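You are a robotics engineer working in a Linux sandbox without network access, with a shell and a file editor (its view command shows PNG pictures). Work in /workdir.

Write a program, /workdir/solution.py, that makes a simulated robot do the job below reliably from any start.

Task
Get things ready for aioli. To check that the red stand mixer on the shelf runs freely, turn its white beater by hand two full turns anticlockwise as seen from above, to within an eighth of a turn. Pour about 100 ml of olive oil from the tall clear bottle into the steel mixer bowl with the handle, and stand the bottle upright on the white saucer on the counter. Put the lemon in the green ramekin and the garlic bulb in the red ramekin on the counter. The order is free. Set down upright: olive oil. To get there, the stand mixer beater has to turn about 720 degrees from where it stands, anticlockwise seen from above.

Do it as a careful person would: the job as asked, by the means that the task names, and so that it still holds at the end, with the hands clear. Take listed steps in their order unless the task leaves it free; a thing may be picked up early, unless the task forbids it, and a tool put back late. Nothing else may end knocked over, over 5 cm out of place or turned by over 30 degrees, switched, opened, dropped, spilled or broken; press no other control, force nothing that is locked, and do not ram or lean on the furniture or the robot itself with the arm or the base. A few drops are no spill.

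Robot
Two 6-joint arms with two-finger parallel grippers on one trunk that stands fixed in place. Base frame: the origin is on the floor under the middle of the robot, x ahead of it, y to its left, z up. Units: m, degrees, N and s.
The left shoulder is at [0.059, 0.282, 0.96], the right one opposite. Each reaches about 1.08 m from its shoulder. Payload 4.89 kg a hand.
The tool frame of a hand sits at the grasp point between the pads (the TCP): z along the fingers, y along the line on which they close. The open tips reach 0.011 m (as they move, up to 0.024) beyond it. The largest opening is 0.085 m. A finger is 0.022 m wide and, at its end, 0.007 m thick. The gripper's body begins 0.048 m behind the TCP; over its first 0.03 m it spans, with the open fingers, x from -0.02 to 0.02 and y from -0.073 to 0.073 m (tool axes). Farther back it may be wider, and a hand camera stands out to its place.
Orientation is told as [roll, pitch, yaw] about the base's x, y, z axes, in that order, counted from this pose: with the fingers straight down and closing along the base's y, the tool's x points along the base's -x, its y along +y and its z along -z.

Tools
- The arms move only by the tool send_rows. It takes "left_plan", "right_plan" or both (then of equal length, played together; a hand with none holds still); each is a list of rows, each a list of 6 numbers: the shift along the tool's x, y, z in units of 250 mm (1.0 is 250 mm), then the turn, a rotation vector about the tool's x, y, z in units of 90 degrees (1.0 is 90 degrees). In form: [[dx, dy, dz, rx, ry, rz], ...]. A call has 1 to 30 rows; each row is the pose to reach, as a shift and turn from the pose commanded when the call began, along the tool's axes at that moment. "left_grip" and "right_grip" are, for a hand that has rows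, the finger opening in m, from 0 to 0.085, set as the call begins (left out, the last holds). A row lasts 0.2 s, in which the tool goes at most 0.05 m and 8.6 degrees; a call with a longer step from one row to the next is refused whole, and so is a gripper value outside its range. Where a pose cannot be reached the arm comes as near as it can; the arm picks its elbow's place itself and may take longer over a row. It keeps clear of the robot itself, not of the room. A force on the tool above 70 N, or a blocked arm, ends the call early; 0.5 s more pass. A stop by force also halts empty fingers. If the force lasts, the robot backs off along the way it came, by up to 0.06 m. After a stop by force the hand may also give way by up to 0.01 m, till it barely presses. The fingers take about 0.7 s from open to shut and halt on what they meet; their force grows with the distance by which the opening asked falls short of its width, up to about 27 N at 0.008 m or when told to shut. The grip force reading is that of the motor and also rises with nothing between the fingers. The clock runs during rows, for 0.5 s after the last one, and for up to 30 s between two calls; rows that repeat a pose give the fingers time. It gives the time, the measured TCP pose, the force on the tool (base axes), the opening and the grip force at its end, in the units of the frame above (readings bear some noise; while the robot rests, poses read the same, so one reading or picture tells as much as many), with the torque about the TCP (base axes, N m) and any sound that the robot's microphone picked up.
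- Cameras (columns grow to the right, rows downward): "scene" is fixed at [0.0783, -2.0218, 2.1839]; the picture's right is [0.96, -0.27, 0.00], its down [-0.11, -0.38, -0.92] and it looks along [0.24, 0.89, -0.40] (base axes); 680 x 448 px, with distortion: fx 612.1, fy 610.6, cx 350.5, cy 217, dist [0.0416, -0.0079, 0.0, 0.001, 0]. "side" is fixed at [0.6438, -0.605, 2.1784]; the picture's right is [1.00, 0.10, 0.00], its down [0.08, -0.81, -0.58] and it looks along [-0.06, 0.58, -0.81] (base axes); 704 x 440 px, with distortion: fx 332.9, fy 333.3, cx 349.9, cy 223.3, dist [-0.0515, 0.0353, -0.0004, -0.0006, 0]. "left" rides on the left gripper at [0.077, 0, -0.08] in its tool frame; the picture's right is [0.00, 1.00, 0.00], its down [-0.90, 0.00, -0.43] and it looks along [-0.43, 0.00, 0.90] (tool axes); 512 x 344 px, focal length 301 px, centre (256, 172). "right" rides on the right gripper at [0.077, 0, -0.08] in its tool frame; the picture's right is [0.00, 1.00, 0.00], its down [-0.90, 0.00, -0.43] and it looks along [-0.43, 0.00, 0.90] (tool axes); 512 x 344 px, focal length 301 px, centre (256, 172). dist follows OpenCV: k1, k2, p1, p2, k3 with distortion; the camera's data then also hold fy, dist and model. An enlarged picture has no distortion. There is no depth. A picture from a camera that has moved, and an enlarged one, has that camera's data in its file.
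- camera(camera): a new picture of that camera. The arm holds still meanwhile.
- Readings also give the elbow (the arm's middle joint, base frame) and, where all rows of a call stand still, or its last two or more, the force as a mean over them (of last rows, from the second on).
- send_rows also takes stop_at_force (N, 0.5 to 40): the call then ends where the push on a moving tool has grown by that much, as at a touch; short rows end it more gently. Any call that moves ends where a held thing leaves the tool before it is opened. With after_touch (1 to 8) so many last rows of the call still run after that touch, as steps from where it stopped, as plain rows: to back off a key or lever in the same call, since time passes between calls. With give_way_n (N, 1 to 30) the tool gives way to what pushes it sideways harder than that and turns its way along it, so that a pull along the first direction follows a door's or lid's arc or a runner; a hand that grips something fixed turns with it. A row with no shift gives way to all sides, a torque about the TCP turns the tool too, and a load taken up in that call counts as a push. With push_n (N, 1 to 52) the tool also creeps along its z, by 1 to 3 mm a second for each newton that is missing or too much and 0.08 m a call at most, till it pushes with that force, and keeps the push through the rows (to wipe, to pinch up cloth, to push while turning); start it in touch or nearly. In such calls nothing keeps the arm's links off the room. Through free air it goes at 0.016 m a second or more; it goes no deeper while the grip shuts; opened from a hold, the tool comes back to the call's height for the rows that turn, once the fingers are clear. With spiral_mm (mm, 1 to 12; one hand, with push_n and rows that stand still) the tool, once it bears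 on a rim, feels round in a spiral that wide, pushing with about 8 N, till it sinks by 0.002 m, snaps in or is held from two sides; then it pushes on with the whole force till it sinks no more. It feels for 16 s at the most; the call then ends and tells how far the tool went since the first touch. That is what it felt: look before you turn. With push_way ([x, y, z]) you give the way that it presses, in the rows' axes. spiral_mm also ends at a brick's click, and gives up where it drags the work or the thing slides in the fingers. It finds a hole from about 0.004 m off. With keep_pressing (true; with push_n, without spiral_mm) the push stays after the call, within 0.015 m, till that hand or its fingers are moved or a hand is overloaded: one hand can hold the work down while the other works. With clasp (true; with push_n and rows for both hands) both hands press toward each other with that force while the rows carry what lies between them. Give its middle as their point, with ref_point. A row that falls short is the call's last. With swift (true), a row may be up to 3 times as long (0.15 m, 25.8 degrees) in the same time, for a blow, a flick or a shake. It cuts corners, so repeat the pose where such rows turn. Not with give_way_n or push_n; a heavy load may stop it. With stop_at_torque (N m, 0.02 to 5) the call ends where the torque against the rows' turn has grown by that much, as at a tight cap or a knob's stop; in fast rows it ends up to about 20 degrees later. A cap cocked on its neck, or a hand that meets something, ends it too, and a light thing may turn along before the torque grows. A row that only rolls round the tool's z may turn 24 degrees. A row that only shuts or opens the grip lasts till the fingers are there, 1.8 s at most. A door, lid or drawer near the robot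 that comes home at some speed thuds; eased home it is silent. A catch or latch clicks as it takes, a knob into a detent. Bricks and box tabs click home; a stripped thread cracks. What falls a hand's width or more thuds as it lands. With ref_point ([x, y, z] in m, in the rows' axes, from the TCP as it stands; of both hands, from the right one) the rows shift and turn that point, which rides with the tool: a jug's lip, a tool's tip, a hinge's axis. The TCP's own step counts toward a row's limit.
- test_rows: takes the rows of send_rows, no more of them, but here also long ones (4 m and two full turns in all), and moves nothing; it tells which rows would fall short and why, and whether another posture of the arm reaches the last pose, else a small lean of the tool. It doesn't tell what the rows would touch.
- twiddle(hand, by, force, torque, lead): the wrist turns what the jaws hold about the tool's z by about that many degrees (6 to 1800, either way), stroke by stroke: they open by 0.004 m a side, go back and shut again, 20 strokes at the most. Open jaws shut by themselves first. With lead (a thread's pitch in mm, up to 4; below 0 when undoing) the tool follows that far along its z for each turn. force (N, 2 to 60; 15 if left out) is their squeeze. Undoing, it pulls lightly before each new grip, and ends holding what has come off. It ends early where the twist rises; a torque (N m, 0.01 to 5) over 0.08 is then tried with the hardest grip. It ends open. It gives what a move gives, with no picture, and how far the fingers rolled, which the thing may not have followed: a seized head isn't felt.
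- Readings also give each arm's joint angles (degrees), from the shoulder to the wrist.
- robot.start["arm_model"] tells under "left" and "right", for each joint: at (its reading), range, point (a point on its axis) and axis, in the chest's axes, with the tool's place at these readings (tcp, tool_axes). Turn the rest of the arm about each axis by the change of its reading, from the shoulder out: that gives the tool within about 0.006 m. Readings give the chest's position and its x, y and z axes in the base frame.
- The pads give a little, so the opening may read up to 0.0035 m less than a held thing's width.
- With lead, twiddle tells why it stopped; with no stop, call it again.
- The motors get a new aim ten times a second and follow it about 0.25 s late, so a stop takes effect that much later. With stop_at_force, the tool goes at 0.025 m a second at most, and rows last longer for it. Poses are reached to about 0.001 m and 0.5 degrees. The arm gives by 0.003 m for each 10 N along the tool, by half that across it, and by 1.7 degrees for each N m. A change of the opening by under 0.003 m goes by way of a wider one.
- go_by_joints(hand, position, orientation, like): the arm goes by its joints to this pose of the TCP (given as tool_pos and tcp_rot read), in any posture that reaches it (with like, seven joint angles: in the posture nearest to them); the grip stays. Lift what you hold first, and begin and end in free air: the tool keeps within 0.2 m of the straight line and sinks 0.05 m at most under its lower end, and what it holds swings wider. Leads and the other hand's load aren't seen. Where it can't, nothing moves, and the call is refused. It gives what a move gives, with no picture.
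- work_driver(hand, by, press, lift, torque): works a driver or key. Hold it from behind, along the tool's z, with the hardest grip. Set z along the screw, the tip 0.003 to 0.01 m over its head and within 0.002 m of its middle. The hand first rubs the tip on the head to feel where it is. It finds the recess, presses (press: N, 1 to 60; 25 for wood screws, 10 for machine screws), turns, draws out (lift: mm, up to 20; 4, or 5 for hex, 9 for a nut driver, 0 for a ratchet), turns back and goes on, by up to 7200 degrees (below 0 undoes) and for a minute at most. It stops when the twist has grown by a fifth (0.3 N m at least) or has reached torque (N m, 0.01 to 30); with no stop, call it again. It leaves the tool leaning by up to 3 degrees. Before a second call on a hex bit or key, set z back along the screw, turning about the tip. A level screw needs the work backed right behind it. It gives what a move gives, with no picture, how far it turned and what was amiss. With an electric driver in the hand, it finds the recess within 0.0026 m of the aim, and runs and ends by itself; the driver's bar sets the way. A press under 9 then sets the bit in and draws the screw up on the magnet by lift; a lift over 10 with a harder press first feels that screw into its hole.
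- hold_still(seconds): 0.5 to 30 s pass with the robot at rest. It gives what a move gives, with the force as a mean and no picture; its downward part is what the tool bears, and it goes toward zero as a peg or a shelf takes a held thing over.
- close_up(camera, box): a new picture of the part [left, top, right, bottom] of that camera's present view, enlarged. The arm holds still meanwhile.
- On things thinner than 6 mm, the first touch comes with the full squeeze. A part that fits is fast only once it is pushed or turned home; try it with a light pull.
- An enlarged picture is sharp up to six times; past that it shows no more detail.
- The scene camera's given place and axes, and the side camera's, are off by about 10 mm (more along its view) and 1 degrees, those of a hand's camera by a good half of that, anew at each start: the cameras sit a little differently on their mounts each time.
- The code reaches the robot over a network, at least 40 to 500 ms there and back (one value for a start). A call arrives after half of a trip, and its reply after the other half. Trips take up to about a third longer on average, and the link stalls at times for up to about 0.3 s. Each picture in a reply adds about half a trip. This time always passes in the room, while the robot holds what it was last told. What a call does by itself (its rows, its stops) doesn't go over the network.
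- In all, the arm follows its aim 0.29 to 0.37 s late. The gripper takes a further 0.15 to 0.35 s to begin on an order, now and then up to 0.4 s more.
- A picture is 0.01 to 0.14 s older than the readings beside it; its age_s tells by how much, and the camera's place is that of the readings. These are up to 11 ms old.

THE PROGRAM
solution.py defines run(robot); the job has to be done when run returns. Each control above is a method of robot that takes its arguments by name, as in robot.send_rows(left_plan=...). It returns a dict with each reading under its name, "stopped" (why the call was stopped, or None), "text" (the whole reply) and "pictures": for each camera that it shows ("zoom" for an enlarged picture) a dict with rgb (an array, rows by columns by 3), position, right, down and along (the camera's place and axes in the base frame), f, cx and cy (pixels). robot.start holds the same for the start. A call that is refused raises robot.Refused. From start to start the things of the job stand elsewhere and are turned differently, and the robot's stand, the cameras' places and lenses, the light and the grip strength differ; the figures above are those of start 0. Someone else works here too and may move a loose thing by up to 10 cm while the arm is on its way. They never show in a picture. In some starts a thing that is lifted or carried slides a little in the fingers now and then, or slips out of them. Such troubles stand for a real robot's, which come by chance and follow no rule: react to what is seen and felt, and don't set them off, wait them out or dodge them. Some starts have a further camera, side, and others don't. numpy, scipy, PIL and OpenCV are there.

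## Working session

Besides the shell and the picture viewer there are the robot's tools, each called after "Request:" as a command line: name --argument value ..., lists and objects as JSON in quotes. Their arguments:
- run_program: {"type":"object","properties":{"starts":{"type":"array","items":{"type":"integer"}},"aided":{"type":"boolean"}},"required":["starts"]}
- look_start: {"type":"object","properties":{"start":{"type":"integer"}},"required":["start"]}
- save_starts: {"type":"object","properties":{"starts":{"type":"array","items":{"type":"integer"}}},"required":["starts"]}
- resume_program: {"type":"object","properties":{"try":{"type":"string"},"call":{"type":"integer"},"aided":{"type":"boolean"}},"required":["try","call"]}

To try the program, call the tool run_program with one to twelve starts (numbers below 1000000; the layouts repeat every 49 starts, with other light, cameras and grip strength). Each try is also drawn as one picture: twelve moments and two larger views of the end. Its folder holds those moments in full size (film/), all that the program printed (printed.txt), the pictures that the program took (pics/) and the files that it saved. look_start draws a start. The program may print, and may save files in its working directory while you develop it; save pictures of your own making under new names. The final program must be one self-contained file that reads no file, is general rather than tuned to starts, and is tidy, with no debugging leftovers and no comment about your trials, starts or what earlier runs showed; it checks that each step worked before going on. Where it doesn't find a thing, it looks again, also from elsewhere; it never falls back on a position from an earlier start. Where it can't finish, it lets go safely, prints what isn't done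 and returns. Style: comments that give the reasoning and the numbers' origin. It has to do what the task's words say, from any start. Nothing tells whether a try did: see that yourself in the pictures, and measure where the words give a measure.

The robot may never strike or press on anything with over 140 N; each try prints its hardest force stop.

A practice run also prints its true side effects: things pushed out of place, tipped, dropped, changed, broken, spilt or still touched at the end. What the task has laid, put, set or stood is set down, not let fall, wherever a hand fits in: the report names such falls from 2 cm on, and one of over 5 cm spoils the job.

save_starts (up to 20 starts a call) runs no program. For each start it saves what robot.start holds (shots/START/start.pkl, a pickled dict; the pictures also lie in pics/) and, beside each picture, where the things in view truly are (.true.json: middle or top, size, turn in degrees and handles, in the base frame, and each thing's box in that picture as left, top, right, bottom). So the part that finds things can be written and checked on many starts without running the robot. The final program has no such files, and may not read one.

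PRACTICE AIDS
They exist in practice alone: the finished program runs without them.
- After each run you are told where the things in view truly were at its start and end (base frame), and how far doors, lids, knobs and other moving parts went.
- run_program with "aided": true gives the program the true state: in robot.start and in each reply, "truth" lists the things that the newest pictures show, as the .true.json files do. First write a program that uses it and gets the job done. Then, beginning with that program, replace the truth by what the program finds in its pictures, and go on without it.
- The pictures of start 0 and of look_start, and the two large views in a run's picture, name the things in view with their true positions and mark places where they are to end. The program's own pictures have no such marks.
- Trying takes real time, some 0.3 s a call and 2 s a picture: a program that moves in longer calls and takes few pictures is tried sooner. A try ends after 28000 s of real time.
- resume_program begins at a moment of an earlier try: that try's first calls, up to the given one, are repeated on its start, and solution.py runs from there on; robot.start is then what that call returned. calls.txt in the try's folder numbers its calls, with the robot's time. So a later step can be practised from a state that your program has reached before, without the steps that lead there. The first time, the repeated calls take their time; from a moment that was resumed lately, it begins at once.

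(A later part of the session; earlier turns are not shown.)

View /tmp/a.png

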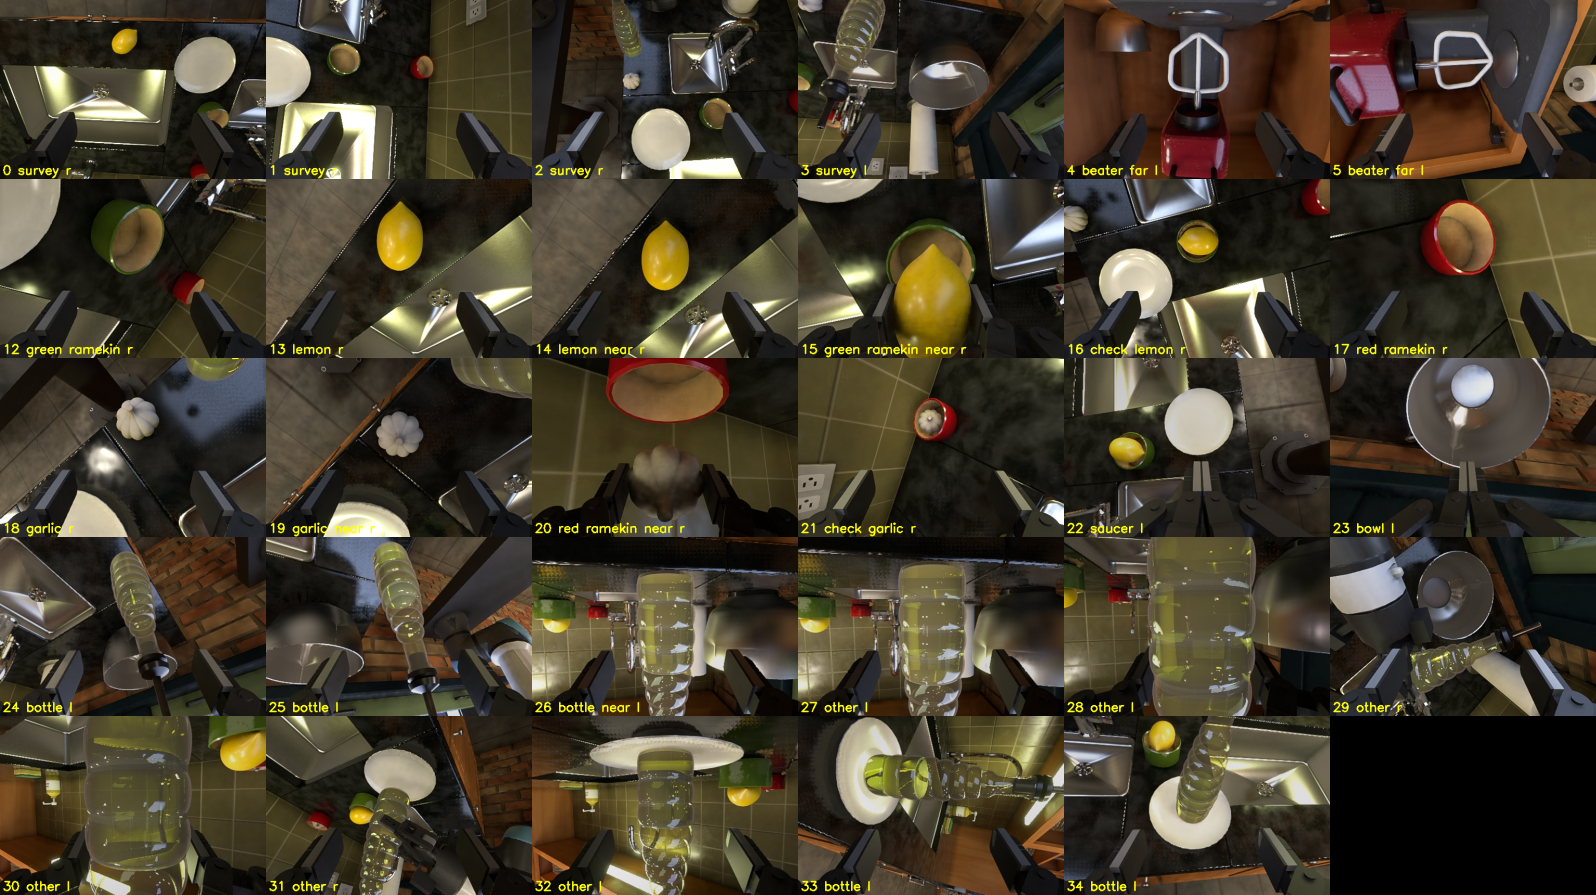

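```bash
cd /workdir; ls; wc -l dev/parts/* dev/*.py; ls runs
```

```text
dev
mont.py
pics
runs
shots
solution.py
start0
tab.py
  360 dev/parts/p1_geometry.py
  166 dev/parts/p3_driver.py
  439 dev/parts/p4_job.py
   17 dev/aid.py
   43 dev/aided.py
   49 dev/exp1.py
   25 dev/exp2.py
   46 dev/exp3.py
   26 dev/exp4.py
   34 dev/exp5.py
   25 dev/kin0.py
   30 dev/m1.py
   19 dev/m2.py
    6 dev/offline.py
   15 dev/ortho.py
   17 dev/ortho2.py
    8 dev/sheet.py
   11 dev/t1.py
   49 dev/util.py
 1385 total
004_start9
005_start0
006_start0
007_start0
008_start0
009_start0
```

```bash
cd /workdir; cat dev/parts/p1_geometry.py
```

```text
"""Get things ready for aioli.

The kitchen's furniture is known by its measures, but not where the robot stands in it, nor
where the loose things are: both are found in the pictures. Every move is planned with a
model of the arms against that furniture and those things, so either arm may do any step.

Units are m, N, s and radians. "Base" is the robot's frame. "Room" has its origin on the floor
under the beater's axis, u into the tiled wall and v to the left along it.
"""
import cv2
import numpy as np
from scipy import ndimage, optimize
from scipy.spatial.transform import Rotation

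rad = np.radians
UP = np.array([0.0, 0.0, 1.0])
HANDS = ("left", "right")


class Stuck(Exception):
    """A step cannot go on as planned."""


def unit(v):
    return v / np.linalg.norm(v, axis=-1, keepdims=True)


def dot(a, b):
    return np.einsum("...i,...i->...", a, b)


def level(angle):
    """Horizontal unit vectors at these headings."""
    angle = np.asarray(angle, float)
    return np.stack([np.cos(angle), np.sin(angle), np.zeros_like(angle)], -1)


def turn(axis, angle):
    """Rotation matrices about a unit axis."""
    vector = np.asarray(axis, float) * np.asarray(angle, float)[..., None]
    return Rotation.from_rotvec(vector.reshape(-1, 3)).as_matrix().reshape(vector.shape + (3,))


def tool_axes(y, z):
    """Tool orientations from the closing line y and the fingers' direction z."""
    y, z = np.broadcast_arrays(y, z)
    return np.stack([np.cross(y, z), y, z], -1)


def mesh(*values):
    """All combinations of the values, as one flat array for each."""
    return [m.ravel() for m in np.meshgrid(*values, indexing="ij")]


def wrap(angle, period=2 * np.pi):
    return (angle + period / 2) % period - period / 2


# ------------------------------------------------------------------------------- the arms
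# Link lengths from robot.start["arm_model"]. The formulas are those of the right arm; the left
# is its mirror image in y.
SHOULDER = np.array([0.06, -0.42, 0.96])
UPPER_ARM, FOREARM, WRIST_ASIDE, WRIST_AHEAD, WRIST_TO_TCP = 0.425, 0.392, 0.134, 0.1, 0.242
MIRROR = {"right": np.array([1.0, 1.0, 1.0]), "left": np.array([1.0, -1.0, 1.0])}
FINGERS_DOWN = np.diag([-1.0, 1.0, -1.0])
# The joints' ranges less a margin. The elbow and the fifth joint also keep off their straight
# positions, so that rows of tool poses lead the arm through one and the same posture.
JOINT_LOW = rad([-160, -85, 10, -58, 16, -167])
JOINT_HIGH = rad([160, 104, 158, 265, 149, 167])
# How far a joint's turn moves the hand, roughly (m per radian): the measure of a path's length.
JOINT_WEIGHT = np.array([0.7, 0.7, 0.55, 0.3, 0.3, 0.15])
OPEN = 0.085


def forward(hand, q):
    """TCP positions, tool axes and the links (as capsules: end, end, radius) for joints q."""
    q1, q2, q3, q4, q5, q6 = np.moveaxis(np.asarray(q, float), -1, 0)
    out, aside = level(q1), level(q1 + np.pi / 2)

    def leaning(angle):
        return np.sin(angle)[..., None] * out + np.cos(angle)[..., None] * UP

    shoulder = SHOULDER + 0 * out
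    elbow = shoulder + UPPER_ARM * leaning(q2)
    wrist1 = elbow + FOREARM * leaning(q2 + q3)
    ahead = leaning(q2 + q3 - q4 + np.pi / 2)
    wrist2 = wrist1 + WRIST_ASIDE * aside
    wrist3 = wrist2 + WRIST_AHEAD * ahead
    z = np.cos(q5)[..., None] * aside + np.sin(q5)[..., None] * np.cross(aside, ahead)
    y = np.sin(q6)[..., None] * ahead + np.cos(q6)[..., None] * np.cross(ahead, z)
    # Radii of the housings as seen in the pictures, with 5 mm to spare.
    links = [(shoulder - 0.14 * UP, shoulder + 0.01 * UP, 0.07),
             (shoulder, shoulder + 0.15 * aside, 0.07),
             (shoulder + 0.138 * aside, elbow + 0.138 * aside, 0.058),
             (elbow + 0.15 * aside, elbow + 0.01 * aside, 0.068),
             (elbow + 0.007 * aside, wrist1 + 0.007 * aside, 0.048),
             (wrist1 - 0.025 * aside, wrist2, 0.048),
             (wrist2 - 0.025 * ahead, wrist3, 0.048),
             (wrist3 - 0.025 * z, wrist3 + 0.14 * z, 0.046)]
    m = MIRROR[hand]
    return ((wrist3 + WRIST_TO_TCP * z) * m, tool_axes(y * m * m[1], z * m),
            [(a * m, b * m, r) for a, b, r in links])


def inverse(hand, p, axes):
    """Joints for tool poses, in the elbow-up posture of the start; NaN where there are none."""
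    m = MIRROR[hand]
    y, z = axes[..., 1] * m * m[1], axes[..., 2] * m
    reach = p * m - WRIST_TO_TCP * z - SHOULDER
    with np.errstate(invalid="ignore", divide="ignore"):
        q1 = (np.arctan2(reach[..., 1], reach[..., 0])
              - np.arcsin(WRIST_ASIDE / np.hypot(reach[..., 0], reach[..., 1])))
        out, aside = level(q1), level(q1 + np.pi / 2)
        q5 = np.arccos(dot(z, aside))
        pitch = np.arctan2(-dot(z, out), -z[..., 2])
        ahead = np.cos(pitch)[..., None] * out - np.sin(pitch)[..., None] * UP
        q6 = np.arctan2(dot(y, ahead), dot(y, np.cross(ahead, z)))
        reach = reach - WRIST_AHEAD * ahead
        r, h = dot(reach, out), reach[..., 2]
        q3 = np.arccos((r * r + h * h - UPPER_ARM ** 2 - FOREARM ** 2) / (2 * UPPER_ARM * FOREARM))
        q2 = np.arctan2(r, h) - np.arctan2(FOREARM * np.sin(q3), UPPER_ARM + FOREARM * np.cos(q3))
    middle = (JOINT_LOW[3] + JOINT_HIGH[3]) / 2
    q = np.stack([wrap(q1), q2, q3, wrap(q2 + q3 - pitch - middle) + middle, q5, q6], -1)
    q[~np.all((q >= JOINT_LOW) & (q <= JOINT_HIGH), -1)] = np.nan
    return q


def finger_reach(opening):
    """How far the tips stand beyond the TCP: 11 mm open, 24 mm shut, on an arc between."""
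    return 0.024 - 0.013 * (opening / OPEN) ** 2


def hand_balls(opening):
    """The gripper as balls (x, y, z, radius) in the tool frame."""
    half, tip = opening / 2, finger_reach(opening)
    balls = [(0, 0, -0.085, 0.04),  # palm
             (0.086, 0, -0.095, 0.019), (0.06, 0, -0.11, 0.012),  # camera and its stalk
             (-0.042, 0, -0.095, 0.027)]  # the box on the back of the hand
    for s in (-1, 1):
        balls += [(0, s * (0.03 + 0.55 * half), -0.063, 0.023),  # knuckle
                  (0, s * (half + 0.014), tip - 0.048, 0.016)]
        # A finger's end is 22 by 7 mm: small balls along its two edges.
        balls += [(x, s * (half + r), tip - back, r) for x in (-0.0075, 0.0075)
                  for back, r in ((0.0035, 0.0035), (0.013, 0.004), (0.024, 0.0055))]
    return np.array(balls)


def to_segment(points, a, b):
    """Distances from points to segments."""
    along = b - a
    t = np.clip(dot(points - a, along) / np.maximum(dot(along, along), 1e-12), 0, 1)
    off = points - a - t[..., None] * along
    return np.sqrt(dot(off, off))


# ---------------------------------------------------------------------------- the kitchen
# Measures of the fixed furniture in the room frame, triangulated from hand-camera pictures.
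COUNTER_Z = 0.87
COUNTER_U, COUNTER_V = (-0.42, 0.26), (-1.6, 0.315)
SINKS = [(-0.25, -0.045, -0.255, -0.015), (-0.27, 0.095, -1.075, -0.465)]  # u, u, v, v
SHELF_U, SHELF_Z = -0.063, 1.344
BAY_V = (-0.283, 0.23)
ROOM_BOXES = np.array([  # u, u, v, v, z, z
    (COUNTER_U[0], 1, -3, 1, 0, COUNTER_Z),  # the counter comes first
    (COUNTER_U[1], 1, -3, 1, 0, 3),  # tiled wall
    (-3, 1, 0.30, 1, 0, 3),  # window wall with its frames
    (-3, 0.1, 0.265, 1, 0.985, 1.09),  # sill and window handle
    (SHELF_U, 1, -3, 1, SHELF_Z, 1.39),  # lowest shelf board
    (SHELF_U, 1, -3, BAY_V[0], SHELF_Z, 3), (SHELF_U, 1, BAY_V[1], 1, SHELF_Z, 3),
    (SHELF_U, 1, -3, 1, 1.84, 3), (0.075, 1, -3, 1, SHELF_Z, 3),  # around the mixer's bay
    (-0.115, 1, -0.115, 0.115, 1.385, 1.43),  # the mixer's foot
    (-0.045, 1, -0.06, 0.06, 1.605, 1.8), (-0.115, 1, -0.06, 0.06, 1.65, 1.8),  # head, handle
    (-0.05, 1, 0.12, 0.23, 1.39, 1.445),  # its plug
    (0.03, 1, -0.283, -0.09, 1.39, 1.5),  # the spare bowl beside it
    (-0.12, 1, -1.4, -1.1, 0, 1.06)])  # soap and sponge
ROOM_RODS = [  # end, end, radius
    ((0.05, 0.117, 0.87), (0.05, 0.117, 1.13), 0.062),  # paper towels
    ((-0.046, -0.135, 0.87), (-0.046, -0.135, 0.925), 0.026),  # drinking water tap
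    ((-0.046, -0.135, 0.92), (-0.046, -0.135, 1.05), 0.013),
    ((-0.055, -0.135, 1.06), (-0.085, -0.135, 1.082), 0.018),
    ((-0.105, -0.135, 1.082), (-0.135, -0.135, 1.06), 0.018),
    ((-0.145, -0.135, 1.05), (-0.145, -0.135, 0.985), 0.015),
    ((-0.046, -0.135, 0.92), (-0.046, -0.19, 0.92), 0.016),  # its lever
    ((-0.046, -0.187, 0.92), (-0.046, -0.2, 1.01), 0.009),
    ((0.2, -0.79, 0.87), (0.2, -0.79, 1.2), 0.04),  # mixer tap
    ((0.2, -0.79, 0.93), (0.2, -0.87, 1.0), 0.035),
    ((0.2, -0.79, 1.2), (0.03, -0.79, 1.2), 0.05),
    ((0.012, -0.79, 1.2), (0.012, -0.79, 1.06), 0.025)]
# The robot's own table and camera mast, in the base frame.
TABLE = np.array([(-0.16, 0.2, -0.57, 0.57, 0, 0.81)])
MAST = [((-0.1, 0, 0.8), (-0.1, 0, 1.5), 0.05), ((-0.07, 0, 1.55), (-0.02, 0, 1.54), 0.09)]

# The loose things, all taken as round about an upright axis.
BOTTLE_PROFILE = np.array([  # height over its foot, radius
    (0.0, 0.0345), (0.105, 0.0345), (0.125, 0.031), (0.145, 0.027), (0.165, 0.023),
    (0.183, 0.018), (0.195, 0.013), (0.238, 0.013), (0.24, 0.017), (0.257, 0.016),
    (0.262, 0.004), (0.305, 0.004)])
BOTTLE_HEIGHT = BOTTLE_PROFILE[-1, 0]
BOWL_RADIUS, BOWL_RIM_Z = 0.1, 1.02
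SAUCER_RADIUS, SAUCER_RIM_Z, SAUCER_FLOOR_Z = 0.088, 0.895, 0.883
RAMEKIN_RADIUS, RAMEKIN_RIM_Z, RAMEKIN_FLOOR_Z = 0.046, 0.922, 0.881
FRUIT_SIZE = {"lemon": (0.084, 0.058, 0.057), "garlic": (0.056, 0.056, 0.051)}
RAMEKIN_WALL = [((0.0435, 0.87), (0.0435, 0.9195), 0.003)]
SECTIONS = {  # strokes (radius, z) to (radius, z) with a thickness, turned about the axis
    "bottle": [((0, 0.87), (0, 0.98), 0.035), ((0, 0.98), (0, 1.03), 0.027),
               ((0, 1.03), (0, 1.12), 0.018), ((0, 1.12), (0, 1.172), 0.006)],
    "bowl": [((0.06, 0.88), (0.095, 0.95), 0.004), ((0.095, 0.95), (0.1, 1.017), 0.004),
             ((0.115, 0.945), (0.118, 0.99), 0.012)],  # the handle, wherever it points
    "saucer": [((0, 0.88), (0.083, 0.889), 0.006)],
    "green ramekin": RAMEKIN_WALL, "red ramekin": RAMEKIN_WALL,
    "lemon": [((0, 0.899), (0.013, 0.899), 0.029)],
    "garlic": [((0, 0.895), (0, 0.896), 0.028)]}


def to_boxes(points, boxes):
    """Distance from points to the nearest of some boxes (below 0 inside)."""
    nearest = np.inf
    x, y, z = (np.ascontiguousarray(points[..., i]) for i in range(3))
    for x0, x1, y0, y1, z0, z1 in boxes:
        dx, dy, dz = np.maximum(x0 - x, x - x1), np.maximum(y0 - y, y - y1), np.maximum(z0 - z, z - z1)
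        outside = np.sqrt(np.maximum(dx, 0) ** 2 + np.maximum(dy, 0) ** 2 + np.maximum(dz, 0) ** 2)
        nearest = np.minimum(nearest, outside + np.minimum(np.maximum(np.maximum(dx, dy), dz), 0))
    return nearest


class World:
    """What is known so far: the room's place, the things' places and the state of the arms."""

    def __init__(self):
        self.origin, self.yaw = np.zeros(3), 0.0
        self.things = {}  # name: the point on the counter under its middle
        self.joints = {}
        self.opening = dict.fromkeys(HANDS, OPEN)
        self.load = dict.fromkeys(HANDS)  # balls, in the tool frame, of what a hand holds
        self.surveyed = False

    def to_room(self, p):
        return (p - self.origin) @ turn(UP, self.yaw)

    def to_base(self, p):
        return np.asarray(p, float) @ turn(UP, self.yaw).T + self.origin

    def distance(self, points, skip=()):
        """Distance from points to the furniture and to the things that are not skipped."""
        room = self.to_room(points)
        d = to_boxes(room, ROOM_BOXES[1:] if "counter" in skip else ROOM_BOXES)
        for a, b, r in ROOM_RODS:
            d = np.minimum(d, to_segment(room, np.array(a), np.array(b)) - r)
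        if "beater" not in skip:
            d = np.minimum(d, to_segment(room, 1.5 * UP, 1.56 * UP) - 0.06)
        if not self.surveyed and "unknown" not in skip:
            # Until the tall things are found, they may stand anywhere on the counter.
            d = np.minimum(d, to_boxes(room, [(COUNTER_U[0], 1, -3, 1, 0, COUNTER_Z + BOTTLE_HEIGHT)]))
        for name, at in self.things.items():
            if name not in skip:
                flat = np.stack([np.hypot(points[..., 0] - at[0], points[..., 1] - at[1]),
                                 points[..., 2] - at[2] + COUNTER_Z], -1)
                for a, b, r in SECTIONS[name]:
                    d = np.minimum(d, to_segment(flat, np.array(a), np.array(b)) - r)
        return d

    def body(self, hand):
        """Capsules around an arm as it stands, with its hand and load."""
        p, axes, links = forward(hand, self.joints[hand])
        balls = [(0, y, z, 0.035) for y in (-0.045, 0.045) for z in (-0.06, -0.01)] + [(0.07, 0, -0.095, 0.035)]
        if self.load[hand] is not None:
            balls += list(self.load[hand])
        return links + [(p + axes @ b[:3], p + axes @ b[:3], b[3]) for b in map(np.array, balls)]

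    def to_robot(self, points, hand):
        """Distance from points to the robot's table, its mast and the arm other than this."""
        d = to_boxes(points, TABLE)
        for a, b, r in MAST + self.body(other(hand)):
            d = np.minimum(d, to_segment(points, np.asarray(a), np.asarray(b)) - r)
        return d

    def gap(self, hand, q, skip=(), opening=None, load=False):
        """For each set of joints, how near the arm, hand and load come to anything (-1: no pose)."""
        q = np.asarray(q, float)
        flat = q.reshape(-1, 6)
        result = np.full(len(flat), -1.0)
        valid = np.flatnonzero(~np.isnan(flat[:, 0]))
        balls = hand_balls(self.opening[hand] if opening is None else opening)
        load = self.load[hand] if load is False else load
        if load is not None:
            balls = np.vstack([balls, load])
        for i in range(0, len(valid), 400):  # in portions that fit the processor's cache
            p, axes, links = forward(hand, flat[valid[i:i + 400]])
            centres, radii = [], []
            for (a, b, r), count in zip(links[2:], (7, 3, 9, 4, 4, 5)):
                centres.append(a[:, None] + np.linspace(0, 1, count)[:, None] * (b - a)[:, None])
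                radii += [r] * count
            centres.append(p[:, None] + balls[:, :3] @ np.swapaxes(axes, 1, 2))
            centres, radii = np.concatenate(centres, 1), np.concatenate([radii, balls[:, 3]])
            d = np.minimum(self.distance(centres, skip), self.to_robot(centres, hand)) - radii
            # The arm against itself: from the wrist on (ball 19) against the trunk and the upper
            # arm, and from the last wrist link on (ball 27) against the forearm.
            for link, first in ((0, 19), (1, 19), (2, 23), (4, 28)):
                a, b, r = links[link]
                own = to_segment(centres[:, first:], a[:, None], b[:, None]) - r - radii[first:]
                d[:, first:] = np.minimum(d[:, first:], own)
            result[valid[i:i + 400]] = d.min(1)
        return result.reshape(q.shape[:-1])


def other(hand):
    return "left" if hand == "right" else "right"


def find_path(start, goal, is_free, draw, weight, rng):
    """A polyline through free states (RRT-Connect, then shortened), or None."""

    def line(a, b):
        count = int(np.linalg.norm((b - a) * weight) / 0.012) + 2
        return a + np.linspace(0, 1, count)[1:, None] * (b - a)

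    def grow(tree, target, limit):
        nodes, parents = tree
        near = int(np.argmin(np.linalg.norm((np.array(nodes) - target) * weight, axis=1)))
        states = line(nodes[near], target)
        free = is_free(states[:limit])
        count = len(free) if free.all() else int(np.argmin(free))
        if count:
            nodes.append(states[count - 1])
            parents.append(near)
        return count, count == len(states)

    def branch(tree):
        chain, i = [], len(tree[0]) - 1
        while i >= 0:
            chain.append(tree[0][i])
            i = tree[1][i]
        return chain

    if is_free(line(start, goal)).all():
        return np.array([start, goal])
    trees = ([start], [-1]), ([goal], [-1])
    for attempt in range(700):
        this, that = trees[attempt % 2], trees[1 - attempt % 2]
        if grow(this, draw(), 20)[0] and grow(that, this[0][-1], None)[1]:
            break
    else:
        return None
    path = branch(trees[0])[::-1] + branch(trees[1])[1:]
    for _ in range(40):
        if len(path) < 3:
            break
        i, j = np.sort(rng.choice(len(path) - 1, 2, replace=False))
        a, b = (path[k] + rng.random() * (path[k + 1] - path[k]) for k in (i, j))
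        if is_free(line(a, b)).all():
            path = path[:i + 1] + [a, b] + path[j + 1:]


def densify(path, weight):
    """The states along a polyline, some 4 mm apart."""
    length = np.concatenate([[0], np.cumsum(np.linalg.norm(np.diff(path, axis=0) * weight, axis=1))])
    s = np.linspace(0, length[-1], int(length[-1] / 0.004) + 2)
    return np.stack([np.interp(s, length, column) for column in path.T], -1)
```

```bash
cd /workdir; cat dev/parts/p3_driver.py
```

```text
# --------------------------------------------------------------------------------- moving
FREE_GAP = 0.03  # kept from everything on the way through free air
# An idle arm leans back, its hand short of the counter and its camera on it.
RESTING = rad([0, -48, 115, 107, 90, 0])
CAMERA_IN_TOOL = np.array([0.077, 0.0, -0.08])


class Driver:
    """Moves the arms and keeps the world's record of them up to date."""

    def __init__(self, robot, world):
        self.robot, self.world = robot, world
        self.rng = np.random.default_rng(0)
        self.readings = {}
        self.note(robot.start)
        # Rows count from the pose last commanded, not from the measured one.
        self.commanded = {hand: self.pose(hand) for hand in HANDS}
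        self.rest = {}

    def note(self, reply):
        self.readings.update(reply)
        for hand in HANDS:
            self.world.joints[hand] = rad(np.delete(self.readings[hand + "_joint angles"], 2))
        return reply

    def pose(self, hand):
        rotation = Rotation.from_euler("xyz", self.readings[hand + "_tcp_rot"], degrees=True)
        return np.array(self.readings[hand + "_tool_pos"]), rotation.as_matrix() @ FINGERS_DOWN

    def width(self, hand):
        return self.readings[hand + "_gripper_width"]

    def send(self, hand, positions, axes, **options):
        """Play tool poses as rows. Returns why they were stopped, or None."""
        for i in range(0, len(positions), 30):
            p0, axes0 = self.commanded[hand]
            p, a = positions[i:i + 30], axes[i:i + 30]
            rows = np.hstack([(p - p0) @ axes0 / 0.25,
                              Rotation.from_matrix(axes0.T @ a).as_rotvec() / (np.pi / 2)])
            reply = self.note(self.robot.send_rows(**{hand + "_plan": rows.tolist()}, **options))
            if reply["stopped"]:
                self.commanded[hand] = self.pose(hand)
                return reply["stopped"]
            self.commanded[hand] = p[-1], a[-1]
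        return None

    def follow(self, hand, positions, axes, pace=1.0, **options):
        """Go along closely spaced poses, at a share of the top pace, easing in and out."""
        angles = Rotation.from_matrix(np.swapaxes(axes[:-1], 1, 2) @ axes[1:]).magnitude()
        # A row may go 0.05 m and 8.6 degrees; the rest is left for the spacing of the poses.
        steps = np.maximum(np.linalg.norm(np.diff(positions, axis=0), axis=1) / 0.04, angles / rad(6.5))
        length = np.concatenate([[0], np.cumsum(steps)]) / pace
        count = int(np.ceil(length[-1])) + 2
        share = np.cumsum(np.minimum(np.minimum(np.arange(count), np.arange(count)[::-1]) + 0.5, 2))
        rows = np.searchsorted(length, length[-1] * share / share[-1] - 1e-9)
        rows[-1] = len(positions) - 1
        return self.send(hand, positions[rows], axes[rows], **options)

    def line(self, hand, p, axes=None, pace=1.0, **options):
        """Go straight to a pose. Returns why it was stopped, or None."""
        p0, axes0 = self.commanded[hand]
        swing = Rotation.from_matrix(axes0.T @ (axes0 if axes is None else axes)).as_rotvec()
        t = np.linspace(0, 1, 400)[:, None]
        return self.follow(hand, p0 + t * (p - p0), axes0 @ Rotation.from_rotvec(t * swing).as_matrix(),
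                           pace, **options)

    def shift(self, hand, by, pace=1.0, **options):
        return self.line(hand, self.commanded[hand][0] + by, None, pace, **options)

    def grip(self, hand, opening):
        """Set the fingers and wait for them: they take up to 0.75 s to begin and 0.7 s to travel."""
        p, axes = self.commanded[hand]
        self.send(hand, np.array([p] * 6), np.array([axes] * 6), **{hand + "_grip": float(opening)})
        self.world.opening[hand] = float(np.clip(self.width(hand), 0, OPEN))
        return self.width(hand)

    def travel(self, hand, start, goal, joints_of, draw, weight, pace, skip=()):
        """Plan and go a free way between two states, which joints_of turns into joints."""
        ends = np.array([start, goal])
        at_ends = self.world.gap(hand, joints_of(ends), skip) - 0.004
        for margin in (FREE_GAP, 0.012):

            def is_free(states):
                # Where an end lies close to something, the gap may open up gradually.
                away = np.linalg.norm((states[:, None] - ends) * weight, axis=2)
                needed = np.minimum(margin, (at_ends + 0.1 * away).min(1))
                return self.world.gap(hand, joints_of(states), skip) >= np.maximum(needed, -0.05)

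            path = find_path(start, goal, is_free, draw, weight, self.rng)
            if path is not None:
                break
        else:
            raise Stuck(f"the {hand} arm finds no free way")
        q = joints_of(densify(path, weight))
        positions, axes, _ = forward(hand, q[~np.isnan(q[:, 0])])
        stopped = self.follow(hand, positions, axes, pace)
        if stopped:
            raise Stuck(stopped)
        if np.linalg.norm(self.pose(hand)[0] - positions[-1]) > 0.015:
            self.commanded[hand] = self.pose(hand)
            raise Stuck(f"the {hand} arm fell short of its goal")

    def go(self, hand, q, pace=1.0, skip=()):
        """Take a free way to these joints."""
        self.travel(hand, self.world.joints[hand], q, lambda states: states,
                    lambda: self.rng.uniform(JOINT_LOW, JOINT_HIGH), JOINT_WEIGHT, pace, skip)

    def choose_rests(self):
        """For each arm, the roomy posture nearest to the usual resting one."""
        for hand in HANDS:
            q = RESTING + self.rng.normal(0, 1, (600, 6)) * np.linspace(0, 0.4, 600)[:, None]
            q = np.clip(q, JOINT_LOW, JOINT_HIGH)
            cost = np.linalg.norm((q - RESTING) * JOINT_WEIGHT, axis=1) - 10 * np.minimum(self.world.gap(hand, q), 0.05)
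            self.rest[hand] = q[np.argmin(cost)]

    def park(self, hand):
        if np.abs(self.world.joints[hand] - self.rest[hand]).max() > rad(3):
            self.go(hand, self.rest[hand])

    def gap_alone(self, hand, q, *args, **options):
        """The gap for these joints once the other arm is at rest."""
        idle = other(hand)
        kept, self.world.joints[idle] = self.world.joints[idle], self.rest[idle]
        gaps = self.world.gap(hand, q, *args, **options)
        self.world.joints[idle] = kept
        return gaps

    def viewpoint(self, hand, target, size, distance, elevation, skip=(), unlike=(), alone=True):
        """(cost, joints) of the best place to look at a ball of this size around a target from.

        distance and elevation are ranges for the camera; unlike are earlier places of a camera,
        from whose lines of sight this one should differ.
        """
        count = 8000
        rise = rad(self.rng.uniform(*elevation, count))[:, None]
        back = np.cos(rise) * level(self.rng.uniform(-np.pi, np.pi, count)) + np.sin(rise) * UP
        eye = target + self.rng.uniform(*distance, count)[:, None] * back
        y = unit(np.cross(back, self.rng.normal(size=(count, 3))))
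        # 17 degrees off the fingers' direction is the middle of the picture's part that they leave free.
        axes = tool_axes(y, -np.cos(rad(17)) * back - np.sin(rad(17)) * np.cross(y, back))
        q = inverse(hand, eye - axes @ CAMERA_IN_TOOL, axes)
        keep = np.flatnonzero(~np.isnan(q[:, 0]))[:1500]
        if not len(keep):
            return np.inf, None
        q, eye, back = q[keep], eye[keep], back[keep]
        gap = (self.gap_alone if alone else self.world.gap)(hand, q)
        t = np.linspace(0.15, 0.85, 12)
        sight = eye[:, None] + t[:, None] * (target - eye)[:, None]
        clear = self.world.distance(sight, tuple(skip) + ("unknown",))
        if not alone:
            clear = np.minimum(clear, self.world.to_robot(sight, hand))
        hidden = np.clip(1 - (clear / (size * t)).min(1), 0, 2)
        cost = (0.5 * np.linalg.norm((q - self.world.joints[hand]) * JOINT_WEIGHT, axis=1) + strain(q)
                + hidden + 20 * np.maximum(0.04 - gap, 0) + np.linalg.norm(eye - target, axis=1))
        for earlier in unlike:
            cost += 2 * np.maximum(rad(35) - np.arccos(np.clip(back @ unit(earlier - target), -1, 1)), 0)
        cost[gap < 0.02] = np.inf
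        return cost.min(), q[np.argmin(cost)]


def strain(q):
    """A cost that is 0 in the middle of the joints' ranges and reaches 0.3 at an end."""
    room = np.minimum(q - JOINT_LOW, JOINT_HIGH - q).min(-1)
    return np.nan_to_num(0.3 * np.maximum(1 - room / rad(20), 0), nan=9)
```

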